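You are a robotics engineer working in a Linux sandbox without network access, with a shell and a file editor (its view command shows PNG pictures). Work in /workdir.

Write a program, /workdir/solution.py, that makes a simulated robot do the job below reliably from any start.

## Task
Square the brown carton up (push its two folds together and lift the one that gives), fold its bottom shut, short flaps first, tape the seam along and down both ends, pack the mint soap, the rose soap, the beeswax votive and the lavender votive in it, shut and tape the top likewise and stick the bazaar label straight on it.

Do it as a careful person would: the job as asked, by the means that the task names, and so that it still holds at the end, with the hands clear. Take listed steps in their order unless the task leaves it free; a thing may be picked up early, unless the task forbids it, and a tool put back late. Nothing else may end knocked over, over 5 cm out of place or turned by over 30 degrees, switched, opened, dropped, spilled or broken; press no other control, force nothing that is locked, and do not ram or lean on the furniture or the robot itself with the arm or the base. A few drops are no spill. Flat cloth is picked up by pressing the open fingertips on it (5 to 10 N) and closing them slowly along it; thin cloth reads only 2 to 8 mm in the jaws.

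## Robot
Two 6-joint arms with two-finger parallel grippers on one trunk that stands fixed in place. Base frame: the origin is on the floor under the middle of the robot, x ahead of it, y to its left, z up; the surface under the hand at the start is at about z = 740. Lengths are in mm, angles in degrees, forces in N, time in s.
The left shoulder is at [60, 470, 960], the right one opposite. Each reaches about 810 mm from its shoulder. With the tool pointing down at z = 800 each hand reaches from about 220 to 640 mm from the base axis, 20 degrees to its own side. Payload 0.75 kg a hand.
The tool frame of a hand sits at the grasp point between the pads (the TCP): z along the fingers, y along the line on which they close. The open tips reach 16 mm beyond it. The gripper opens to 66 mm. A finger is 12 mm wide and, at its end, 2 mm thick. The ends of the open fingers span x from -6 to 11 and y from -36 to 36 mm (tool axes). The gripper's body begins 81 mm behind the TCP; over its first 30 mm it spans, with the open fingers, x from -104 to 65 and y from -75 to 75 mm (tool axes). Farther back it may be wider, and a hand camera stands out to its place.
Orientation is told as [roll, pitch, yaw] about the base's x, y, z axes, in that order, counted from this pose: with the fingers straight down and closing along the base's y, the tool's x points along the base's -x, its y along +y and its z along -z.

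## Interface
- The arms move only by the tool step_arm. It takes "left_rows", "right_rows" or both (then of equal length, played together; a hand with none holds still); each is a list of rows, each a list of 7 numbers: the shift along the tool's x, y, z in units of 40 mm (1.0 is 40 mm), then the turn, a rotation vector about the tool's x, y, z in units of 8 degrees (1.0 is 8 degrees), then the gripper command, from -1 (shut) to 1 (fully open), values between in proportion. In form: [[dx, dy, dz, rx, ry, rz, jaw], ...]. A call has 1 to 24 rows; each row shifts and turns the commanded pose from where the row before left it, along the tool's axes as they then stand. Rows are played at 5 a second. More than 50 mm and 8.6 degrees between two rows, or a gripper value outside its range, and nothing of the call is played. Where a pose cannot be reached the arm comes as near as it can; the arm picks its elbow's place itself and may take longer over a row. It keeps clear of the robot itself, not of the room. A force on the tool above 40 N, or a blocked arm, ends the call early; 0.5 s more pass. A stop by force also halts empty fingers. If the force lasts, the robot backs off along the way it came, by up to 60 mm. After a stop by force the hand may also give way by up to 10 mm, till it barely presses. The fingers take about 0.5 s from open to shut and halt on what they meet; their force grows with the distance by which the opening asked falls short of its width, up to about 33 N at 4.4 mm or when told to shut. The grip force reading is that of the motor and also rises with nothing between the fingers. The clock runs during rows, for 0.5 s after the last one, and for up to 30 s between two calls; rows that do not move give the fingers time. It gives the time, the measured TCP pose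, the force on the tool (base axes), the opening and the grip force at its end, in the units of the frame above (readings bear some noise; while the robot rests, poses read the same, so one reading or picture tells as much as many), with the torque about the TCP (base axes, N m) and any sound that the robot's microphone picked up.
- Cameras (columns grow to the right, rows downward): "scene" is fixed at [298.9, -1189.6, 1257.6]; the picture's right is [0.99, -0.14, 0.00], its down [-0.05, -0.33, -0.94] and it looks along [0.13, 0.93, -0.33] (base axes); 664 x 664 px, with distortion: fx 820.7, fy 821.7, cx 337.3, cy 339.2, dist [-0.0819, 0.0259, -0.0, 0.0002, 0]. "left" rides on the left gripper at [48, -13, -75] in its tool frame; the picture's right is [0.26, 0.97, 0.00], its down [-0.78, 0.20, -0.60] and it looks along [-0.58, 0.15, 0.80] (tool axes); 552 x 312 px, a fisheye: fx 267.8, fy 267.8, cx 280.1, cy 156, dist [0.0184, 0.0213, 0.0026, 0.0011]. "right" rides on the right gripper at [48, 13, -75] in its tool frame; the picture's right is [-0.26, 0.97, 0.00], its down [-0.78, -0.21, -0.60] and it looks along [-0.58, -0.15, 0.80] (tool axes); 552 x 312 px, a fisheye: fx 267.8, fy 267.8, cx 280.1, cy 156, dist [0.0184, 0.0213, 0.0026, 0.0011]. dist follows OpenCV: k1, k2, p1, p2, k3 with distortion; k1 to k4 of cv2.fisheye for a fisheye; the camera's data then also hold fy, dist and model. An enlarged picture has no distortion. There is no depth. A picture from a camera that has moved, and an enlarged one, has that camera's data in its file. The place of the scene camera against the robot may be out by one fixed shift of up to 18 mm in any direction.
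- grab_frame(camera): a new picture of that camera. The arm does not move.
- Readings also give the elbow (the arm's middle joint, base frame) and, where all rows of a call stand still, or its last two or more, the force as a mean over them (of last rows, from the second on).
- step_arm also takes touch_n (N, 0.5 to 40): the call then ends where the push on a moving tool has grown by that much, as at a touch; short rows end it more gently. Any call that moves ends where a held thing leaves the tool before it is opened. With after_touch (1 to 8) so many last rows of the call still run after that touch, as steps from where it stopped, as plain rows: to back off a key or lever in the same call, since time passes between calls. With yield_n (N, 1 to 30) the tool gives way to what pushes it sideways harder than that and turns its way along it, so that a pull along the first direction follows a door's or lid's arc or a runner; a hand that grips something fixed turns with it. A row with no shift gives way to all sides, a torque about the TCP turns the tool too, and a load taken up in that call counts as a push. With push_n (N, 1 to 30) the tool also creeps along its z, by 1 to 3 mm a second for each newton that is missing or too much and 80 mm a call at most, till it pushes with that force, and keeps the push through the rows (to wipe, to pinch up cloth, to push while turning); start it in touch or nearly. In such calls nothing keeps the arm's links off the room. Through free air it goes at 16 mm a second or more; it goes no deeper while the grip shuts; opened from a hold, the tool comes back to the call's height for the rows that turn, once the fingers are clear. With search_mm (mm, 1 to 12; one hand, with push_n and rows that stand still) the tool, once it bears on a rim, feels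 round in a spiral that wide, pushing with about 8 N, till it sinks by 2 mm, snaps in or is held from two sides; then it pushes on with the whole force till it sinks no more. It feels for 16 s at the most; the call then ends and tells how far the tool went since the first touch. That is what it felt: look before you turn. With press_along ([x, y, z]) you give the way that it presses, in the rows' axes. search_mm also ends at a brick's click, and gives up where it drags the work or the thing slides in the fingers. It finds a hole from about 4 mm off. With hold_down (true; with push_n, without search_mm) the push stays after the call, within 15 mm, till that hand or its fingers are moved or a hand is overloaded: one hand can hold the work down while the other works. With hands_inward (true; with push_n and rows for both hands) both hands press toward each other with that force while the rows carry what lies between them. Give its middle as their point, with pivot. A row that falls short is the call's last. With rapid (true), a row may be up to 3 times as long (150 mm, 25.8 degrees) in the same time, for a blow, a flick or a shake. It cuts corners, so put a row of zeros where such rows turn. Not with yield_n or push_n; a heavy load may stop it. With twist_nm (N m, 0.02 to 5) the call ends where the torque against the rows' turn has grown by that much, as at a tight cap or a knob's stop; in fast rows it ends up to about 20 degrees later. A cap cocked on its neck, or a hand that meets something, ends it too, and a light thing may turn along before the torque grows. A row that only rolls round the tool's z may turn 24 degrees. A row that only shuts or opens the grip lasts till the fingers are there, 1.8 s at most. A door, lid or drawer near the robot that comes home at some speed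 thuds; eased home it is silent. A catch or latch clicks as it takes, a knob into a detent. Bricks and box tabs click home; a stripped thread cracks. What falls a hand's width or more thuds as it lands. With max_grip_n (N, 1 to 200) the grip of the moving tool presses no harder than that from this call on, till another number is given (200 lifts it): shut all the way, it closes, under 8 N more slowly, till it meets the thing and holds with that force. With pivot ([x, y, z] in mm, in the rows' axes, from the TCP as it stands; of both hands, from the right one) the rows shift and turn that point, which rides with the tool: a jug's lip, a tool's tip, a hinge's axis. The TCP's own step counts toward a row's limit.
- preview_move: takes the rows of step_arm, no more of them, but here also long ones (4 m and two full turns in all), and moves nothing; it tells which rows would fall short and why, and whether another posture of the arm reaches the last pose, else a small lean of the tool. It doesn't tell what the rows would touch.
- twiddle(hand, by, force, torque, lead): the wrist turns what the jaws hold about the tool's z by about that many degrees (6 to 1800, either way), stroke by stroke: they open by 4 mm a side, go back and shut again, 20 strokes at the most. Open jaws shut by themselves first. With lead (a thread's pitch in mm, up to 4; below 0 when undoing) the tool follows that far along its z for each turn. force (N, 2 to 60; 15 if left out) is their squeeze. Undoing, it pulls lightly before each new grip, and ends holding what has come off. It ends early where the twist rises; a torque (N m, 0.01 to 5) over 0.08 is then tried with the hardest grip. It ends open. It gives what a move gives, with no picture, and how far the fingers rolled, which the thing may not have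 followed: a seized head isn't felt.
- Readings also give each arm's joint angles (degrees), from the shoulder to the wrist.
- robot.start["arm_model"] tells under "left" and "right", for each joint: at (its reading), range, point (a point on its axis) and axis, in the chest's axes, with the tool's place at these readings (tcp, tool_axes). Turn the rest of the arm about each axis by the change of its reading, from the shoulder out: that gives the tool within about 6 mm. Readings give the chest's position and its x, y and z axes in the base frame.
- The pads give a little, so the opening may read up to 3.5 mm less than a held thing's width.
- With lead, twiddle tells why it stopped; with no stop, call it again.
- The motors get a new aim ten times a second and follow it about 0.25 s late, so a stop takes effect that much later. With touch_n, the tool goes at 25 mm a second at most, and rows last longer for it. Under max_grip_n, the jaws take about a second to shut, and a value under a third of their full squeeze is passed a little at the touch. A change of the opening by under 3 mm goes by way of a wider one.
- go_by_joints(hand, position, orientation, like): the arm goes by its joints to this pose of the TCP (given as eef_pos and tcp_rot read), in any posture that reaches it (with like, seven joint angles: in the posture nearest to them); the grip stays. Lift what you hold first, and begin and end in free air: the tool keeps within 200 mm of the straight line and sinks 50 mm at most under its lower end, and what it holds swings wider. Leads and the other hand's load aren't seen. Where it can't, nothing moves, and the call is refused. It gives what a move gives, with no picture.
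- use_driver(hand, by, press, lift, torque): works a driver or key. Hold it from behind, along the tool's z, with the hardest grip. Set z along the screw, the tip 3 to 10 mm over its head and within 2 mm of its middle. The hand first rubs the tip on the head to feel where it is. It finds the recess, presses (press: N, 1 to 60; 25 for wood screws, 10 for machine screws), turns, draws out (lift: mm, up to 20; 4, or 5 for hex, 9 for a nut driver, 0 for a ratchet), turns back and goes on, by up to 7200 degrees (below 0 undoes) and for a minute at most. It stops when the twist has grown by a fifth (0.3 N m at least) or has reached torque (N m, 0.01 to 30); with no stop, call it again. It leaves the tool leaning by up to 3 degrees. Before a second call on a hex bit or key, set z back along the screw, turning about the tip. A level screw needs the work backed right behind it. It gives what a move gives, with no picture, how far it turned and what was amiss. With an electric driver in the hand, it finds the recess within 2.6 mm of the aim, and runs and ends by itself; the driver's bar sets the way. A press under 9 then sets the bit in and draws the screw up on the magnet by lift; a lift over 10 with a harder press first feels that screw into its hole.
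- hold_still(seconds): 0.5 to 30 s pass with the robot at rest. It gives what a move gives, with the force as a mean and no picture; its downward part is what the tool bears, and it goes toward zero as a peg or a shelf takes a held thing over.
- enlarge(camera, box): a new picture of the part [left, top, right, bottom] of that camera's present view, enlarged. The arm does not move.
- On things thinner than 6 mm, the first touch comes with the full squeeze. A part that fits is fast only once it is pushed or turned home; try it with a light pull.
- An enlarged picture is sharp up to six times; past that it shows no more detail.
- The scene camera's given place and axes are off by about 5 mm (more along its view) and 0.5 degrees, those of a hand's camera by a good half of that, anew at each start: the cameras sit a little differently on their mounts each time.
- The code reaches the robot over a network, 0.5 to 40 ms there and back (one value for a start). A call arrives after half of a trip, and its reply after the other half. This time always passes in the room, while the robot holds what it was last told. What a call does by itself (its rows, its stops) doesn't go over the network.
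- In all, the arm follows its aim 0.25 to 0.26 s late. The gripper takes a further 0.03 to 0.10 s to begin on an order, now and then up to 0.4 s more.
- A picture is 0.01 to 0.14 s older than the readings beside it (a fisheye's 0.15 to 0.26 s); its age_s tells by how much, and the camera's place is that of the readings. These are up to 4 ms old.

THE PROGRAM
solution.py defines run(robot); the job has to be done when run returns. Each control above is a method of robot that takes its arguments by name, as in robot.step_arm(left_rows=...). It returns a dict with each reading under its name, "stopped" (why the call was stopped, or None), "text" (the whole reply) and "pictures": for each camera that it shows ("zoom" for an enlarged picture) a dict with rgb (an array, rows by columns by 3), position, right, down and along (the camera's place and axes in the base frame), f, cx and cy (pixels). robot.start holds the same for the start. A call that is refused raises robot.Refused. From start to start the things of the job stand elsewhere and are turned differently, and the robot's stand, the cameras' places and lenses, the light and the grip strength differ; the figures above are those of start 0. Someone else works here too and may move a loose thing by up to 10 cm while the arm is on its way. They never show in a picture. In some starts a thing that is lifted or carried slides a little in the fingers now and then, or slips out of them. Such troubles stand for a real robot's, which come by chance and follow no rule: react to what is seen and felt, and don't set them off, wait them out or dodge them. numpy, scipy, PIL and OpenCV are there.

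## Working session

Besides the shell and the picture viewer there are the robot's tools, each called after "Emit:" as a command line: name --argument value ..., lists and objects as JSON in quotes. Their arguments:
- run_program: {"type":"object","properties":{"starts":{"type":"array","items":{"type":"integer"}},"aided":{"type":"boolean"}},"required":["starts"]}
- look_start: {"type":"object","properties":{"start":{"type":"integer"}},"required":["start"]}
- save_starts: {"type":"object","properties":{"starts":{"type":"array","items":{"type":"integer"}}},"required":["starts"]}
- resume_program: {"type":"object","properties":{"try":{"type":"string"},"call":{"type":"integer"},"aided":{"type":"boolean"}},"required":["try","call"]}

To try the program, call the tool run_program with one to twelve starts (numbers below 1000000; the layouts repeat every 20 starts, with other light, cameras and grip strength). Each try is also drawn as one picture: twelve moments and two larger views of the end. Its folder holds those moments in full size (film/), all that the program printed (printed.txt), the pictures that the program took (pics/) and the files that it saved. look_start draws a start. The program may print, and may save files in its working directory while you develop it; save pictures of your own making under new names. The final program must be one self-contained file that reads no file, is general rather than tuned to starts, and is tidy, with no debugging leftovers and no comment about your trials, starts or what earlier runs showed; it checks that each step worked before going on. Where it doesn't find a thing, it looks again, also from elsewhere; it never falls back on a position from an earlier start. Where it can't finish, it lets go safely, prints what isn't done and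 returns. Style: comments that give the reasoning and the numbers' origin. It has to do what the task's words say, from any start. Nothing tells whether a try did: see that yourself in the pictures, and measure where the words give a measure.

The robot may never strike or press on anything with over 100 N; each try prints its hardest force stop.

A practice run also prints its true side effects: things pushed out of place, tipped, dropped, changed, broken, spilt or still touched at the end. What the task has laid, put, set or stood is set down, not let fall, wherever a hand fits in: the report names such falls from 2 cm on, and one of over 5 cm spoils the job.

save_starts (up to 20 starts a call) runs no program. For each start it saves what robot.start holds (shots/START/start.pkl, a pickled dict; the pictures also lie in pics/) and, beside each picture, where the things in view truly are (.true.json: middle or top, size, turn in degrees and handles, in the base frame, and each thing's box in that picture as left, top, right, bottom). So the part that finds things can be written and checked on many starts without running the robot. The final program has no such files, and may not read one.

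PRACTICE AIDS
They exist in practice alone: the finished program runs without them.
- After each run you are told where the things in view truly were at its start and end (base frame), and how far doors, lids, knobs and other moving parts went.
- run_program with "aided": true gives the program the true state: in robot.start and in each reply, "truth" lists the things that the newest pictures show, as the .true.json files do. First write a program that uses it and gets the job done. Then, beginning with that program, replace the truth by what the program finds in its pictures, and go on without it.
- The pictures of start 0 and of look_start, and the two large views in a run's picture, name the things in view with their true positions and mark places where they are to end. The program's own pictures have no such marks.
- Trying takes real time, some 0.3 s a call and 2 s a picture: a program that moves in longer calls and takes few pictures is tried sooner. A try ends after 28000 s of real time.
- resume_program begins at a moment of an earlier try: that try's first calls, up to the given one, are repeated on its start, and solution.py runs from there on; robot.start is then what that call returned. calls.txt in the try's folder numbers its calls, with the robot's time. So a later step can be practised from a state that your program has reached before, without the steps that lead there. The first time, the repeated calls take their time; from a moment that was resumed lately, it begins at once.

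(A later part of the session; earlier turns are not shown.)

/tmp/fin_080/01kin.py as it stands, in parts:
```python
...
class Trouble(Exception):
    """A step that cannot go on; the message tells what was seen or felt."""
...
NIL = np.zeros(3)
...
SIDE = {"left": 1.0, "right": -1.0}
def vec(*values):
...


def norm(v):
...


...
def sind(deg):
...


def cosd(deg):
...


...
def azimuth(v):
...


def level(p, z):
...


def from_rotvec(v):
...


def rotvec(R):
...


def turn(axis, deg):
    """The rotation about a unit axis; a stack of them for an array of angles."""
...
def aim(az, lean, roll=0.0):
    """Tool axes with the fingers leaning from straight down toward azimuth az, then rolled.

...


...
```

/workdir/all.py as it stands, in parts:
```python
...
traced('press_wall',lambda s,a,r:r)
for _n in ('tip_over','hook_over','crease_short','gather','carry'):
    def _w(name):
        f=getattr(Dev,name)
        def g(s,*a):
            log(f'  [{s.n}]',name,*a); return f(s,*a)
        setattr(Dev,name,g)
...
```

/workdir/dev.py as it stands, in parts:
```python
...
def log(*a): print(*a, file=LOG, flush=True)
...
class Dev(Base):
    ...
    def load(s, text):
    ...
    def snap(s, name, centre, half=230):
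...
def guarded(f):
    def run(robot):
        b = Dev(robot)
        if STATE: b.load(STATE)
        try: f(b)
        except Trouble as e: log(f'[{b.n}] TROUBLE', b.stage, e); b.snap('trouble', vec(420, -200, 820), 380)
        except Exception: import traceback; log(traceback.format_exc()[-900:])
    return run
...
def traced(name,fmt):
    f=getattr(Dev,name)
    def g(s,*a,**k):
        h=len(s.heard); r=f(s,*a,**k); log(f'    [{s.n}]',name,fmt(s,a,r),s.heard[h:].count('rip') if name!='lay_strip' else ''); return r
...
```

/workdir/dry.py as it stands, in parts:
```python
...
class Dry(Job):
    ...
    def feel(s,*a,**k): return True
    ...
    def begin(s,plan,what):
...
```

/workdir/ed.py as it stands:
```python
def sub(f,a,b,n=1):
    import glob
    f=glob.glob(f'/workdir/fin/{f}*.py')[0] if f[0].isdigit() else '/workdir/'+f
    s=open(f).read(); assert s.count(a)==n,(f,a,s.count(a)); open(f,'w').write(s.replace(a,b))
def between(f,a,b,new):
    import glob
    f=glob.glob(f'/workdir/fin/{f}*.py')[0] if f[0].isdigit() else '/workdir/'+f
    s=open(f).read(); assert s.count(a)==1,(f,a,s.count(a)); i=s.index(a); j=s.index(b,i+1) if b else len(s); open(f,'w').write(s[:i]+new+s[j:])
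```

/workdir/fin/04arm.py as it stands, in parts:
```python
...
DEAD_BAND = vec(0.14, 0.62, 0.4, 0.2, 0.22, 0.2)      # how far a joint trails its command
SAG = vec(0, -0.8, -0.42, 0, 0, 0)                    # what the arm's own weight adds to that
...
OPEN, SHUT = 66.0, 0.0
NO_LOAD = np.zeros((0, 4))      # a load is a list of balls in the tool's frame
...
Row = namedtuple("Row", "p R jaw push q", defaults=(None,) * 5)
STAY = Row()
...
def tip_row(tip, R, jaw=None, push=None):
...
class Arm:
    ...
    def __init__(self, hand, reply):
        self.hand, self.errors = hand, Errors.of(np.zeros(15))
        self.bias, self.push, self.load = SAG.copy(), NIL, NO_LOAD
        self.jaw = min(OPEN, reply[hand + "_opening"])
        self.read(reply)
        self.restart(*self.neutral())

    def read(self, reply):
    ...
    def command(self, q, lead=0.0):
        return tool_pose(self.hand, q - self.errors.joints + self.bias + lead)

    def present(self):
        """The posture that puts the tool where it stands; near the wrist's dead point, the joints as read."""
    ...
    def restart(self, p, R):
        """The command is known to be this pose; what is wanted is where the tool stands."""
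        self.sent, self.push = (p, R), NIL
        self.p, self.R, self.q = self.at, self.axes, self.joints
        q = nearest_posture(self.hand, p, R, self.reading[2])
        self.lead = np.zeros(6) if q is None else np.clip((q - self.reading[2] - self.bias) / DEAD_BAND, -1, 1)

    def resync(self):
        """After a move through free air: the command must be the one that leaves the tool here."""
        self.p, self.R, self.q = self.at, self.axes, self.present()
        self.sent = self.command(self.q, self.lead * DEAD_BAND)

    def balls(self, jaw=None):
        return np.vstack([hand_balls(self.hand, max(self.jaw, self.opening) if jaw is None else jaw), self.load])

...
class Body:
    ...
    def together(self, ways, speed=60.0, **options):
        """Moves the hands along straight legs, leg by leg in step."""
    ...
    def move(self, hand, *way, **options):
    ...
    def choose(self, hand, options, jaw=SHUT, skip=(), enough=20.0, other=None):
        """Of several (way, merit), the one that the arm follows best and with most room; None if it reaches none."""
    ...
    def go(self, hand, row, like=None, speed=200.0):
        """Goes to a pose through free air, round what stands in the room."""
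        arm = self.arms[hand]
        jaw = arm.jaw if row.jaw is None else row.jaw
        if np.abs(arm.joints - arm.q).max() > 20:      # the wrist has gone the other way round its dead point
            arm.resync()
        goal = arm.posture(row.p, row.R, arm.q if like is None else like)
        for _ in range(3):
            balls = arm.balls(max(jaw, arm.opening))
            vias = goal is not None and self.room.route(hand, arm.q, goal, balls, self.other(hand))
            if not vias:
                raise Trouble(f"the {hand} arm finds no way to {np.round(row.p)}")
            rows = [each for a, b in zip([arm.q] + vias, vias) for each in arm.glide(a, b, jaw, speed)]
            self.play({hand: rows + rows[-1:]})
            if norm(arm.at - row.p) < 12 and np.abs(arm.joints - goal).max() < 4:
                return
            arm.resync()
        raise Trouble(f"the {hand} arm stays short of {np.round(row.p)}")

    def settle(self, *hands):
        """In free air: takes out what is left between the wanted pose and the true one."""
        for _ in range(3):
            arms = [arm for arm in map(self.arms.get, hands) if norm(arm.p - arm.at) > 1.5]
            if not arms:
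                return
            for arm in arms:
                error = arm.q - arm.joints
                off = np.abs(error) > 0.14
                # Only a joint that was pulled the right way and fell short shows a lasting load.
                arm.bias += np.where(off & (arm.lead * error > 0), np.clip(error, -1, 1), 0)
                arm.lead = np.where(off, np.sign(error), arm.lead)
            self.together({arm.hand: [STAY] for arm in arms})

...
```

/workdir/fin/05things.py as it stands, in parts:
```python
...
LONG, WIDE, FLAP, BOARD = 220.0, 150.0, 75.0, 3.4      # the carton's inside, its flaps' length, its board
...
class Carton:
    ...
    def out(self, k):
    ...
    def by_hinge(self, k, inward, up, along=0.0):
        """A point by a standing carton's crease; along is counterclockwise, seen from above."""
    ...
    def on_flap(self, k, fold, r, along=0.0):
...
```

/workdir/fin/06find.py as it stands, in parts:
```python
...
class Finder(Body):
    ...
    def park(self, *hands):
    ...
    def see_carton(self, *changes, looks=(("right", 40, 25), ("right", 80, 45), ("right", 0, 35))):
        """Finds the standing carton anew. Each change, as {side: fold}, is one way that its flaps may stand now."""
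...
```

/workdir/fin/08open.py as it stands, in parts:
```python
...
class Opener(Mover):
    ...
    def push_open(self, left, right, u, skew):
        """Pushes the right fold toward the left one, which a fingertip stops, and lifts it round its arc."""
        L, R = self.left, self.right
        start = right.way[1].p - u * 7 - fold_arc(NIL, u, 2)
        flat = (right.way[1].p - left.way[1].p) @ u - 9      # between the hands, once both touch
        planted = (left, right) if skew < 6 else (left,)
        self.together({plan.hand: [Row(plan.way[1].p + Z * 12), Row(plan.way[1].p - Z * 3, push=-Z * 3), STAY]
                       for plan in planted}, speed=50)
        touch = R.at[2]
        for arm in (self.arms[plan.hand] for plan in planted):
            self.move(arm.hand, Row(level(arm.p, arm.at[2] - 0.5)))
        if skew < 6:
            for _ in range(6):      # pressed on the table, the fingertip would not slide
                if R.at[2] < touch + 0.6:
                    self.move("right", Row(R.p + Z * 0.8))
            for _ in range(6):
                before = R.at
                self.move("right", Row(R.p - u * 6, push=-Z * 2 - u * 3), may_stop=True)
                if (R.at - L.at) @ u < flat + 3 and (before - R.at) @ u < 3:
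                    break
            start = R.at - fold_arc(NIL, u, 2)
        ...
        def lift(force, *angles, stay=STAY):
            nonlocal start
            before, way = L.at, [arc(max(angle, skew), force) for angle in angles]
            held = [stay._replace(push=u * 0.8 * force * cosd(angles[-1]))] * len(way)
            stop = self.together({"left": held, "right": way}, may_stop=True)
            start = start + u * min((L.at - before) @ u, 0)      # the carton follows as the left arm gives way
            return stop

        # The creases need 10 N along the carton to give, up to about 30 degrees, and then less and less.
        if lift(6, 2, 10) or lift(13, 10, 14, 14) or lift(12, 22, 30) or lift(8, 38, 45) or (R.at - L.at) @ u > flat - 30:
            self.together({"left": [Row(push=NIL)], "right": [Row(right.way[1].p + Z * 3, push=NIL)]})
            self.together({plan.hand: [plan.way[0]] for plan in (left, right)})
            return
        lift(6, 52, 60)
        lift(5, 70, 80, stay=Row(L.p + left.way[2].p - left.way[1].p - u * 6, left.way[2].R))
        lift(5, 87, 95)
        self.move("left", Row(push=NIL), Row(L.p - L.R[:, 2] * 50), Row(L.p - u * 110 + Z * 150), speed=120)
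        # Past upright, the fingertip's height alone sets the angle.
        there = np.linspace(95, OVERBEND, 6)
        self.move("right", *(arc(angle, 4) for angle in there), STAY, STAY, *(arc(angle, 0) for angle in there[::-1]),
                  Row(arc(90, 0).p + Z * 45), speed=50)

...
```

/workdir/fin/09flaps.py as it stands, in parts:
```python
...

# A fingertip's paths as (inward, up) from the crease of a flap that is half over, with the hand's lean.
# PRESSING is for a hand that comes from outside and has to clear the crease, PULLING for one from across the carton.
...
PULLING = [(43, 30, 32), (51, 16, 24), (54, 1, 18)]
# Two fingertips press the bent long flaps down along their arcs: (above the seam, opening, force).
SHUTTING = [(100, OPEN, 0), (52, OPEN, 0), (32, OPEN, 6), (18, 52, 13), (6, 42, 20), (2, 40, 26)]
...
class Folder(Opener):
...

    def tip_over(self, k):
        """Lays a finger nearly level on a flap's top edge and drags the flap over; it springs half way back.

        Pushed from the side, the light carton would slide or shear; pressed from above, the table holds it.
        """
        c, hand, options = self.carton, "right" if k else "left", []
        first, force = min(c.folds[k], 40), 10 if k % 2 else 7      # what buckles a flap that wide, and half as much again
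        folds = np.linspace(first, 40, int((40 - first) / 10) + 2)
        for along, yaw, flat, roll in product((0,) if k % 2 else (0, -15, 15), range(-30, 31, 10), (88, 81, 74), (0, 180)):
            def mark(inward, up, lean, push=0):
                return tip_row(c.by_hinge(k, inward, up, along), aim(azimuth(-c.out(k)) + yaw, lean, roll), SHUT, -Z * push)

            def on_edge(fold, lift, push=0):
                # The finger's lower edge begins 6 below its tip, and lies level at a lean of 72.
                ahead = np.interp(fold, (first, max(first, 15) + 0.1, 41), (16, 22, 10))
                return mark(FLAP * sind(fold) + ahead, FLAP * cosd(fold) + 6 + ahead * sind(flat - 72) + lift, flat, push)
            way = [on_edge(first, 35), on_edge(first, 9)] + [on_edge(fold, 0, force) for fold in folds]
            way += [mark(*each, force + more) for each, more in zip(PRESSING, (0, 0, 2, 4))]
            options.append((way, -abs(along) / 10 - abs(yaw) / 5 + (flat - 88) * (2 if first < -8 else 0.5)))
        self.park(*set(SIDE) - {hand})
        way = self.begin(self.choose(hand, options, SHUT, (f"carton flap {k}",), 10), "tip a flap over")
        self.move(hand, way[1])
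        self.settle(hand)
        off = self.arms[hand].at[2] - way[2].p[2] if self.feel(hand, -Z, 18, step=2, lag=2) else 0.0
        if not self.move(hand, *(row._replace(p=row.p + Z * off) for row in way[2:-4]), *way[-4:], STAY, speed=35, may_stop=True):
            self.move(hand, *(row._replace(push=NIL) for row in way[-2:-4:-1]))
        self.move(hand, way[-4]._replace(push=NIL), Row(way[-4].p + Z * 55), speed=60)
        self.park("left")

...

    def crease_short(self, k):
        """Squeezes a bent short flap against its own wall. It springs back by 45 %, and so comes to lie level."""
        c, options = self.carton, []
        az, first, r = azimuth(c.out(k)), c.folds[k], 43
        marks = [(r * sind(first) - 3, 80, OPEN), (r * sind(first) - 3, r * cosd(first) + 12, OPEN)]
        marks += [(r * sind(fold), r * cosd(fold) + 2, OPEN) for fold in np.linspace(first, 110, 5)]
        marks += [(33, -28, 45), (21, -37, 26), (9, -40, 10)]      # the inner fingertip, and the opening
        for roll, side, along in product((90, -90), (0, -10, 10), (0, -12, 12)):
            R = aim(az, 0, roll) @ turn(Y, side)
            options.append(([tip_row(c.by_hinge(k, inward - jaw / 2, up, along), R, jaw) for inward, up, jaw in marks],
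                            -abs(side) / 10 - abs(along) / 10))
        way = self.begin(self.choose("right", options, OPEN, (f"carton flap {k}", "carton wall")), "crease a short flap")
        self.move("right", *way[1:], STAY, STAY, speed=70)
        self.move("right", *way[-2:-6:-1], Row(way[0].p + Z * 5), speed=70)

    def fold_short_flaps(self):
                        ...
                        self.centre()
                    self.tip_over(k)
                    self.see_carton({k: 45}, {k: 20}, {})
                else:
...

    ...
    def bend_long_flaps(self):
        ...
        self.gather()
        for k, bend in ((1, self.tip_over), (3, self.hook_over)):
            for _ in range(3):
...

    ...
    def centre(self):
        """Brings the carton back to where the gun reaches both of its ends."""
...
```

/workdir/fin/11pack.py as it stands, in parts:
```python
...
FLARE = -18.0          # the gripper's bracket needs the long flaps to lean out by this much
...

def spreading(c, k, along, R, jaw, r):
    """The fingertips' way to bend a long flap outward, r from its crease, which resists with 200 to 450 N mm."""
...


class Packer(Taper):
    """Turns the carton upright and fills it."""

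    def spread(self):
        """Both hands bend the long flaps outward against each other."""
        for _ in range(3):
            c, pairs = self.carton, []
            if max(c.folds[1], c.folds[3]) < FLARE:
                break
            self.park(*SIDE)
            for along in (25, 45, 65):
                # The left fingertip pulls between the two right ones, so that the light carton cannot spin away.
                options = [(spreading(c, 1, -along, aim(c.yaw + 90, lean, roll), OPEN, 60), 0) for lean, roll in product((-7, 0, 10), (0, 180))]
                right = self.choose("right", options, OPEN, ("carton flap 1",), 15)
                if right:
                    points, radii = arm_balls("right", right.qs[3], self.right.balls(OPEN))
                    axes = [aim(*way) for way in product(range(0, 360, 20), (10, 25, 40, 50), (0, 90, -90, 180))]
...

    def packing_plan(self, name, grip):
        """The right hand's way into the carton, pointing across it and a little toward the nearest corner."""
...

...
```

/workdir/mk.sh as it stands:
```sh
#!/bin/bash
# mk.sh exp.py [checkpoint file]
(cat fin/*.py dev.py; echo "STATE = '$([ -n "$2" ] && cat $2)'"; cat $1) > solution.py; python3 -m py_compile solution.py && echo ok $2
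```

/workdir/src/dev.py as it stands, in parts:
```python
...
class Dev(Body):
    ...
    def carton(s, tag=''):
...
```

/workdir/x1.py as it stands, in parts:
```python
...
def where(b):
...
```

View /workdir/pics/a.png

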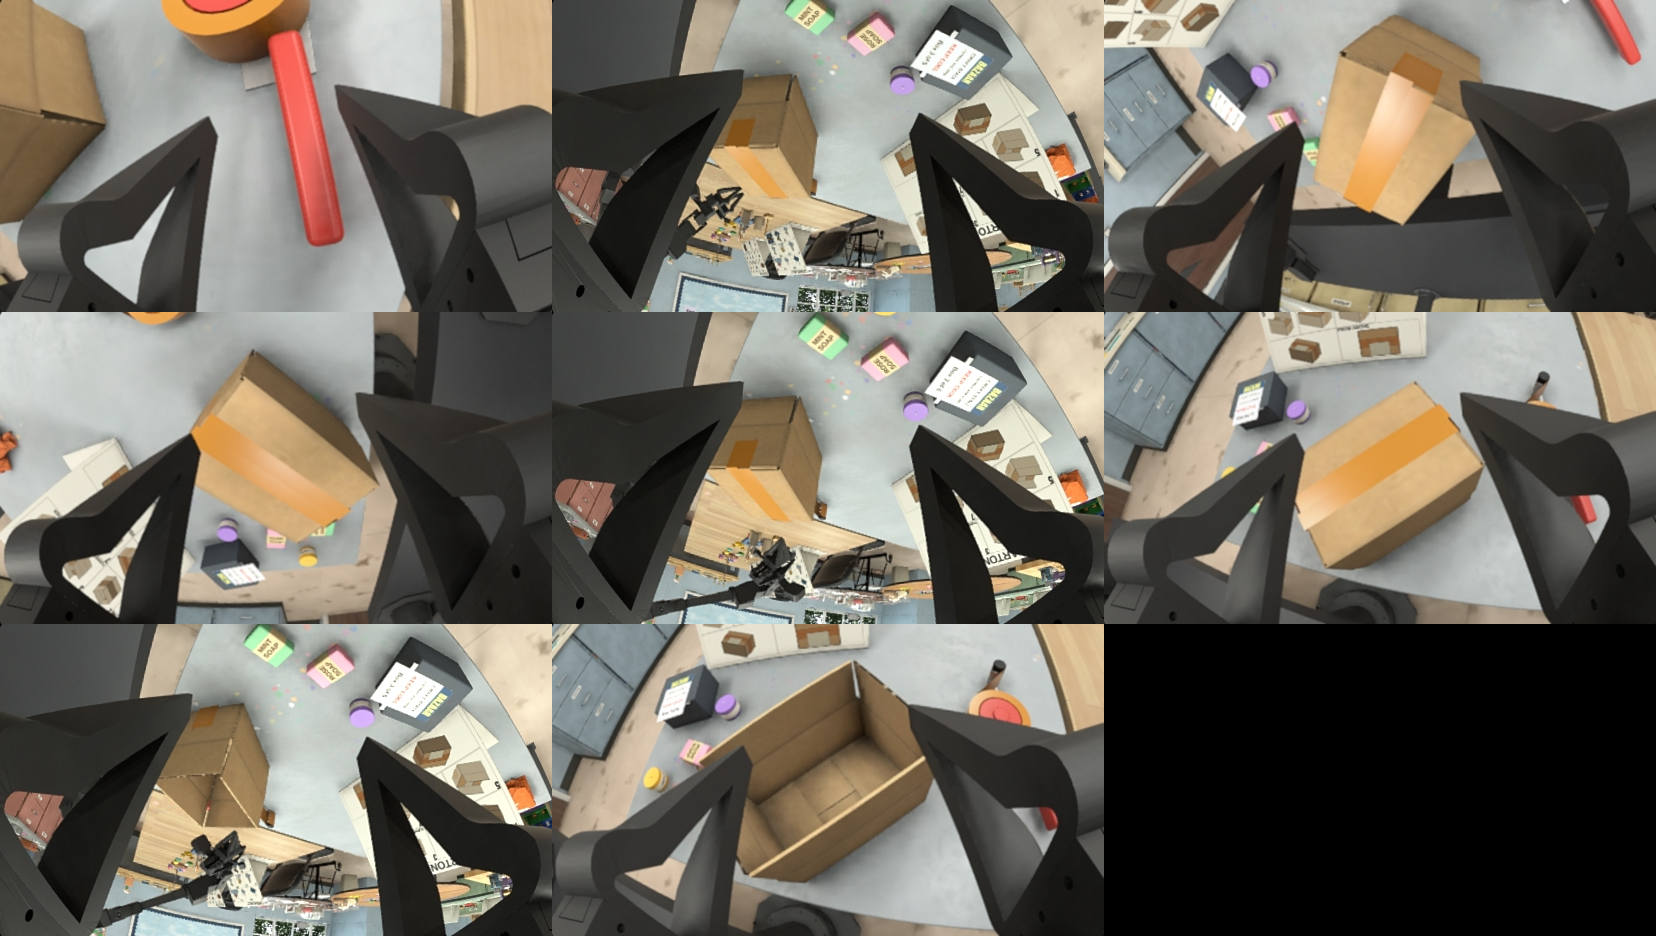

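```bash
cd /workdir && cp -r fin /tmp/fin_083 && cat > /tmp/e.py <<'EOF'
exec(open('/workdir/ed.py').read())
# ---- arm: trims do not last; the command is re-estimated gently
sub('04','''        self.bias, self.push, self.load = SAG.copy(), NIL, NO_LOAD
''','''        self.bias, self.trim, self.push, self.load = SAG, np.zeros(6), NIL, NO_LOAD
''')
sub('04','''q - self.errors.joints + self.bias + lead)''','''q - self.errors.joints + self.bias + self.trim + lead)''')
sub('04','''(q - self.reading[2] - self.bias) / DEAD_BAND''','''(q - self.reading[2] - self.bias - self.trim) / DEAD_BAND''')
between('04','    def resync(self):','    def balls(','''    def resync(self, share=1.0):
        """After a move through free air, the command must be about the one that leaves the tool here.

        The rows only tell changes, so what is known of the command drifts, by a degree in a thousand calls.
        """
        (p0, R0), (p, R) = self.sent, self.command(self.present(), self.lead * DEAD_BAND)
        self.sent = p0 + (p - p0) * share, R0 @ from_rotvec(rotvec(R0.T @ R) * share)
        if share == 1:
            self.p, self.R, self.q = self.at, self.axes, self.present()

''')
sub('04','''        jaw = arm.jaw if row.jaw is None else row.jaw
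''','''        jaw, arm.trim = arm.jaw if row.jaw is None else row.jaw, np.zeros(6)
''')
sub('04','''            if norm(arm.at - row.p) < 12 and np.abs(arm.joints - goal).max() < 4:
                return
            arm.resync()
''','''            there = norm(arm.at - row.p) < 16 and np.abs(arm.joints - goal).max() < 5
            arm.resync(0.25 if there else 1)
            if there:
                return
''')
sub('04','''                # Only a joint that was pulled the right way and fell short shows a lasting load.
                arm.bias += np.where(off & (arm.lead * error > 0), np.clip(error, -1, 1), 0)
''','''                # Only a joint that was pulled the right way and fell short needs more, and only at this place.
                arm.trim = np.clip(arm.trim + np.where(off & (arm.lead * error > 0), error, 0), -1, 1)
''')
# ---- squaring
sub('08','''        planted = (left, right) if skew < 6 else (left,)
        self.together({plan.hand: [Row(plan.way[1].p + Z * 12), Row(plan.way[1].p - Z * 3, push=-Z * 3), STAY]
                       for plan in planted}, speed=50)
        touch = R.at[2]
        for arm in (self.arms[plan.hand] for plan in planted):
            self.move(arm.hand, Row(level(arm.p, arm.at[2] - 0.5)))
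        if skew < 6:
''','''        self.move("left", Row(left.way[1].p + Z * 8), speed=50)
        self.feel("left", -Z, 20, step=2, lag=2)
        planted = L.at
        if skew < 6:
            self.move("right", Row(right.way[1].p + Z * 12), Row(right.way[1].p - Z * 3, push=-Z * 3), STAY, speed=50)
            touch = R.at[2]
            self.move("right", Row(level(R.p, touch - 0.5)))
''')
sub('08','''            return stop
''','''            return stop or (L.at - planted) @ u > 8 and stay is STAY      # or the left fingertip has ridden over its fold
''')
sub('08','''        lift(5, 70, 80, stay=Row(L.p + left.way[2].p - left.way[1].p - u * 6, left.way[2].R))
''','''        lift(5, 70, 80, stay=Row(L.p + left.way[2].p - left.way[1].p - u * 6, left.way[2].R))
''')
sub('08','''            return stop or (L.at - planted) @ u > 8 and stay is STAY      # or''','''            return stop or (L.at - planted) @ u > 8      # or''')
# ---- flaps
between('09','# A fingertip\'s paths as','# Two fingertips press','''# A fingertip's path as (inward, up) from the crease of a flap that is half over, with a lean that clears the crease.
PRESSING = [(62, 50, 74), (62, 34, 66), (60, 18, 58), (58, 4, 52)]
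''')
between('09','    def tip_over(self, k):','    def crease_short','''    def edge_plan(self, hand, k, last, across=False):
        """A finger's way to lie nearly level on a flap's top edge and drag it to the fold last; an inward one goes on down.

        The hand comes from outside or from across the carton, at a slant if its reach asks for that.
        """
        c, options = self.carton, []
        first, ahead = min(c.folds[k], 40), c.out(k) * (1 if across else -1)
        force = 10 if k % 2 else 7      # what buckles a flap that wide, and half as much again
        slopes = (16, 9, 2) if across or last > 0 else (-4, 0)      # of the finger's lower edge, which helps the drag
        for along, yaw, slope, roll in product((0, -15, 15), range(-60, 61, 10), slopes, (0, 180)):
            def mark(tip, lean, push=0):
                return tip_row(tip, aim(azimuth(ahead) + yaw, lean, roll), SHUT, -Z * push)

            def on_edge(fold, lift, push=0):
                # The finger's lower edge begins 6 below its tip, and lies level at a lean of 72.
                beyond = np.interp(fold, (first, max(first, 15) + 0.1, 41), (16, 22, 10)) if last > 0 else 18
                tip = (c.on_flap(k, fold, FLAP, along) + turn(Z, yaw) @ ahead * beyond / cosd(yaw)
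                       + Z * (6 + beyond * sind(slope) + lift))
                return mark(tip, 72 + slope * cosd(yaw), push)
            way = [on_edge(first, 35), on_edge(first, 9)]
            way += [on_edge(fold, 0, force) for fold in np.linspace(first, last, int(abs(last - first) / 10) + 2)]
            if last > 0:
                aside = along + 10 * np.tan(math.radians(yaw))
                down = [(c.by_hinge(k, inward, up, aside), lean) for inward, up, lean in PRESSING]
                way += [mark(*each, force + more) for each, more in zip(down, (0, 0, 2, 4))]
                way += [way[-1], *(mark(*each) for each in down[-2::-1]), mark(down[0][0] + Z * 55, down[0][1])]
            else:
                way += [way[-1], *(on_edge(last * share, 0) for share in (0.8, 0.55)), on_edge(last * 0.45, 45)]
            options.append((way, -abs(along) / 10 - abs(yaw) / 5 - abs(slope - slopes[0]) * (2 if first < -8 else 0.5)))
        return self.choose(hand, options, SHUT, (f"carton flap {k}",), 10)

    def bend(self, plan):
        """Bends a flap by its top edge; it springs half way back.

        Pushed from the side, the light carton would slide or shear; pressed from above, the table holds it.
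        """
        self.park(*set(SIDE) - {plan and plan.hand})
        way = self.begin(plan, "bend a flap")
        arm = self.arms[plan.hand]
        self.move(arm.hand, way[1])
        self.settle(arm.hand)
        off = arm.at[2] - way[2].p[2] if self.feel(arm.hand, -Z, 18, step=2, lag=2) else 0.0
        # The height that was felt holds for as long as the finger lies on the edge.
        rows = [row._replace(p=row.p + Z * off * (row.R @ Z @ way[0].R @ Z > 0.9999)) for row in way[2:]]
        if self.move(arm.hand, *rows, speed=35, may_stop=True):
            self.move(arm.hand, Row(arm.p + Z * 40), way[-1])
        self.park("left")

''')
sub('09','''                    self.tip_over(k)
''','''                    self.bend(self.edge_plan("right" if k else "left", k, 40))
''')
sub('09','''((1, self.tip_over), (3, self.hook_over)):''','''((3, "left"), (1, "right")):''')
sub('09','''for k, bend in ''','''for k, hand in ''')
sub('09','''                    bend(k)
''','''                    self.bend(self.edge_plan(hand, k, 40))
''')
between('11','def spreading(','class Packer','')
between('11','    def spread(self):','    def packing_plan','''    def spread(self):
        """Bends the long flaps outward."""
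        for k in (1, 3):
            for _ in range(3):
                if self.carton.folds[k] > FLARE:
                    self.centre()
                    self.bend(self.edge_plan("right", k, -56, across=k == 3))
                    self.see_carton({k: -25}, {k: -10})
        if max(self.carton.folds[[1, 3]]) > FLARE + 6:
            raise Trouble("the long flaps do not stay spread")
        self.centre()

''')
sub('all.py',"('tip_over','hook_over','crease_short','gather','carry')","('edge_plan','crease_short','carry','push_open','lay_strip','take_label','take')")
sub('all.py',"log(f'  [{s.n}]',name,*a); return f(s,*a)","""s.count=getattr(s,'count',{}); key=(s.stage,name,a[:2] if name=='edge_plan' else a[:1] if name=='take' else 0); s.count[key]=s.count.get(key,0)+1
            if s.count[key]>dict(carry=5,lay_strip=2,crease_short=5).get(name,3): raise KeyboardInterrupt(name)
            log(f'  [{s.n}]',name,*[x for x in a if isinstance(x,(str,int,bool))]); return f(s,*a,**k)""")
sub('all.py',"def g(s,*a):","def g(s,*a,**k):")
sub('dev.py',"        except Exception: import","        except KeyboardInterrupt as e: log(f'[{b.n}] CAP',b.stage,e); b.snap('cap', vec(420, -200, 820), 300)\n        except Exception: import")
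EOF
python3 /tmp/e.py; cat >> all.py <<'EOF'
_go=Dev.go
def _g(s,h,row,*a,**k):
    n=s.n; _go(s,h,row,*a,**k); s.goes=getattr(s,'goes',[])+[(s.n,s.n-n,h,s.arms[h].at-row.p,len(s.arms[h].load))]; pickle.dump(s.goes,open('goes.pkl','wb'))
Dev.go=_g
EOF
./mk.sh all.py && V=1 python3 dry.py 0 2>&1 | tr '|' '\n' | cut -c1-170 | grep -E "bend|TROU|^0|rror|line"
```

```text
ok
0 38s sim 1013 l:reach the left fold:8/4 az-82 lean32 x-0.0 table=0@3/6  carton=3@4/6 
 l:bend a flap:-0/-8 az-37 lean87 x1.0  flap 0=-15@9/21  flap 1=-0@13/21 
 r:bend a flap:13/8 az123 lean88 x-1.0  flap 2=-10@14/21 
 l:bend a flap:4/-15 az-87 lean82 x-1.0  wall 0=8@13/21  flap 0=6@13/21  wall 3=4@13/21  flap 3=-19@8/21 
 r:bend a flap:18/4 az63 lean87 x-1.0  flap 1=-15@9/21 
 r:bend a flap:15/8 az43 lean68 x0.9  flap 1=2@4/15 
 r:bend a flap:7/0 az33 lean81 x1.0  wall 1=8@3/15  flap 1=7@3/15  flap 3=-16@11/15 
 l:bend a flap:19/8 az-37 lean88 x1.0  flap 0=-10@14/21 
 r:bend a flap:13/3 az123 lean87 x-1.0  flap 2=-15@9/21 
 l:bend a flap:8/-4 az-97 lean84 x1.0  flap 0=8@13/20  flap 3=-17@11/20 
 r:bend a flap:18/6 az53 lean88 x1.0  flap 1=-13@15/20 
```

```bash
cd /workdir && wc fin/*.py && cat all.py
```

```text
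   160    879   5526 fin/01kin.py
    98    629   4595 fin/02room.py
   254   1903  14101 fin/03see.py
   299   1957  15068 fin/04arm.py
   162   1135   7638 fin/05things.py
   174   1123   8986 fin/06find.py
   170   1250   9690 fin/07goods.py
   269   2045  15571 fin/08open.py
   218   1809  13119 fin/09flaps.py
   194   1355  10486 fin/10tape.py
    68    414   3494 fin/11pack.py
    81    497   4158 fin/12label.py
    76    321   3124 fin/13job.py
  2223  15317 115556 total
@guarded
def run(b):
    steps=b.steps(); first=getattr(b,'done',0)
    for i,(what,step) in list(enumerate(steps))[first:]:
        def logged():
            try: step()
            except Trouble as e: log(f'[{b.n}] trouble in',what,':',e); raise
        b.stage=what; b.attempt(logged); b.done=i+1; b.__dict__.pop('gun_fit',None)
        if i in (1,3,4,6,10,11,12): b.tell(what)
        if i in (4,10,12,13): b.snap(what[-6:].replace(' ',''),b.carton.p+Z*20,200)
        b.save(str(i))
traced('lay_strip',lambda s,a,r:r)
traced('press_wall',lambda s,a,r:r)
for _n in ('edge_plan','crease_short','carry','push_open','lay_strip','take_label','take'):
    def _w(name):
        f=getattr(Dev,name)
        def g(s,*a,**k):
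            s.count=getattr(s,'count',{}); key=(s.stage,name,a[:2] if name=='edge_plan' else a[:1] if name=='take' else 0); s.count[key]=s.count.get(key,0)+1
            if s.count[key]>dict(carry=5,lay_strip=2,crease_short=5).get(name,3): raise KeyboardInterrupt(name)
            log(f'  [{s.n}]',name,*[x for x in a if isinstance(x,(str,int,bool))]); return f(s,*a,**k)
        setattr(Dev,name,g)
    _w(_n)
_roll=Dev.roll
def _r(s,*m,**k):
    h=len(s.heard); w=_roll(s,*m,**k); s.tr=getattr(s,'tr',[])+[(s.n,m[-1],w.round(),s.right.opening,s.heard[h:].strip())]; pickle.dump(s.tr,open('tape.pkl','wb')); return w
Dev.roll=_r
_go=Dev.go
def _g(s,h,row,*a,**k):
    n=s.n; _go(s,h,row,*a,**k); s.goes=getattr(s,'goes',[])+[(s.n,s.n-n,h,s.arms[h].at-row.p,len(s.arms[h].load))]; pickle.dump(s.goes,open('goes.pkl','wb'))
Dev.go=_g
```

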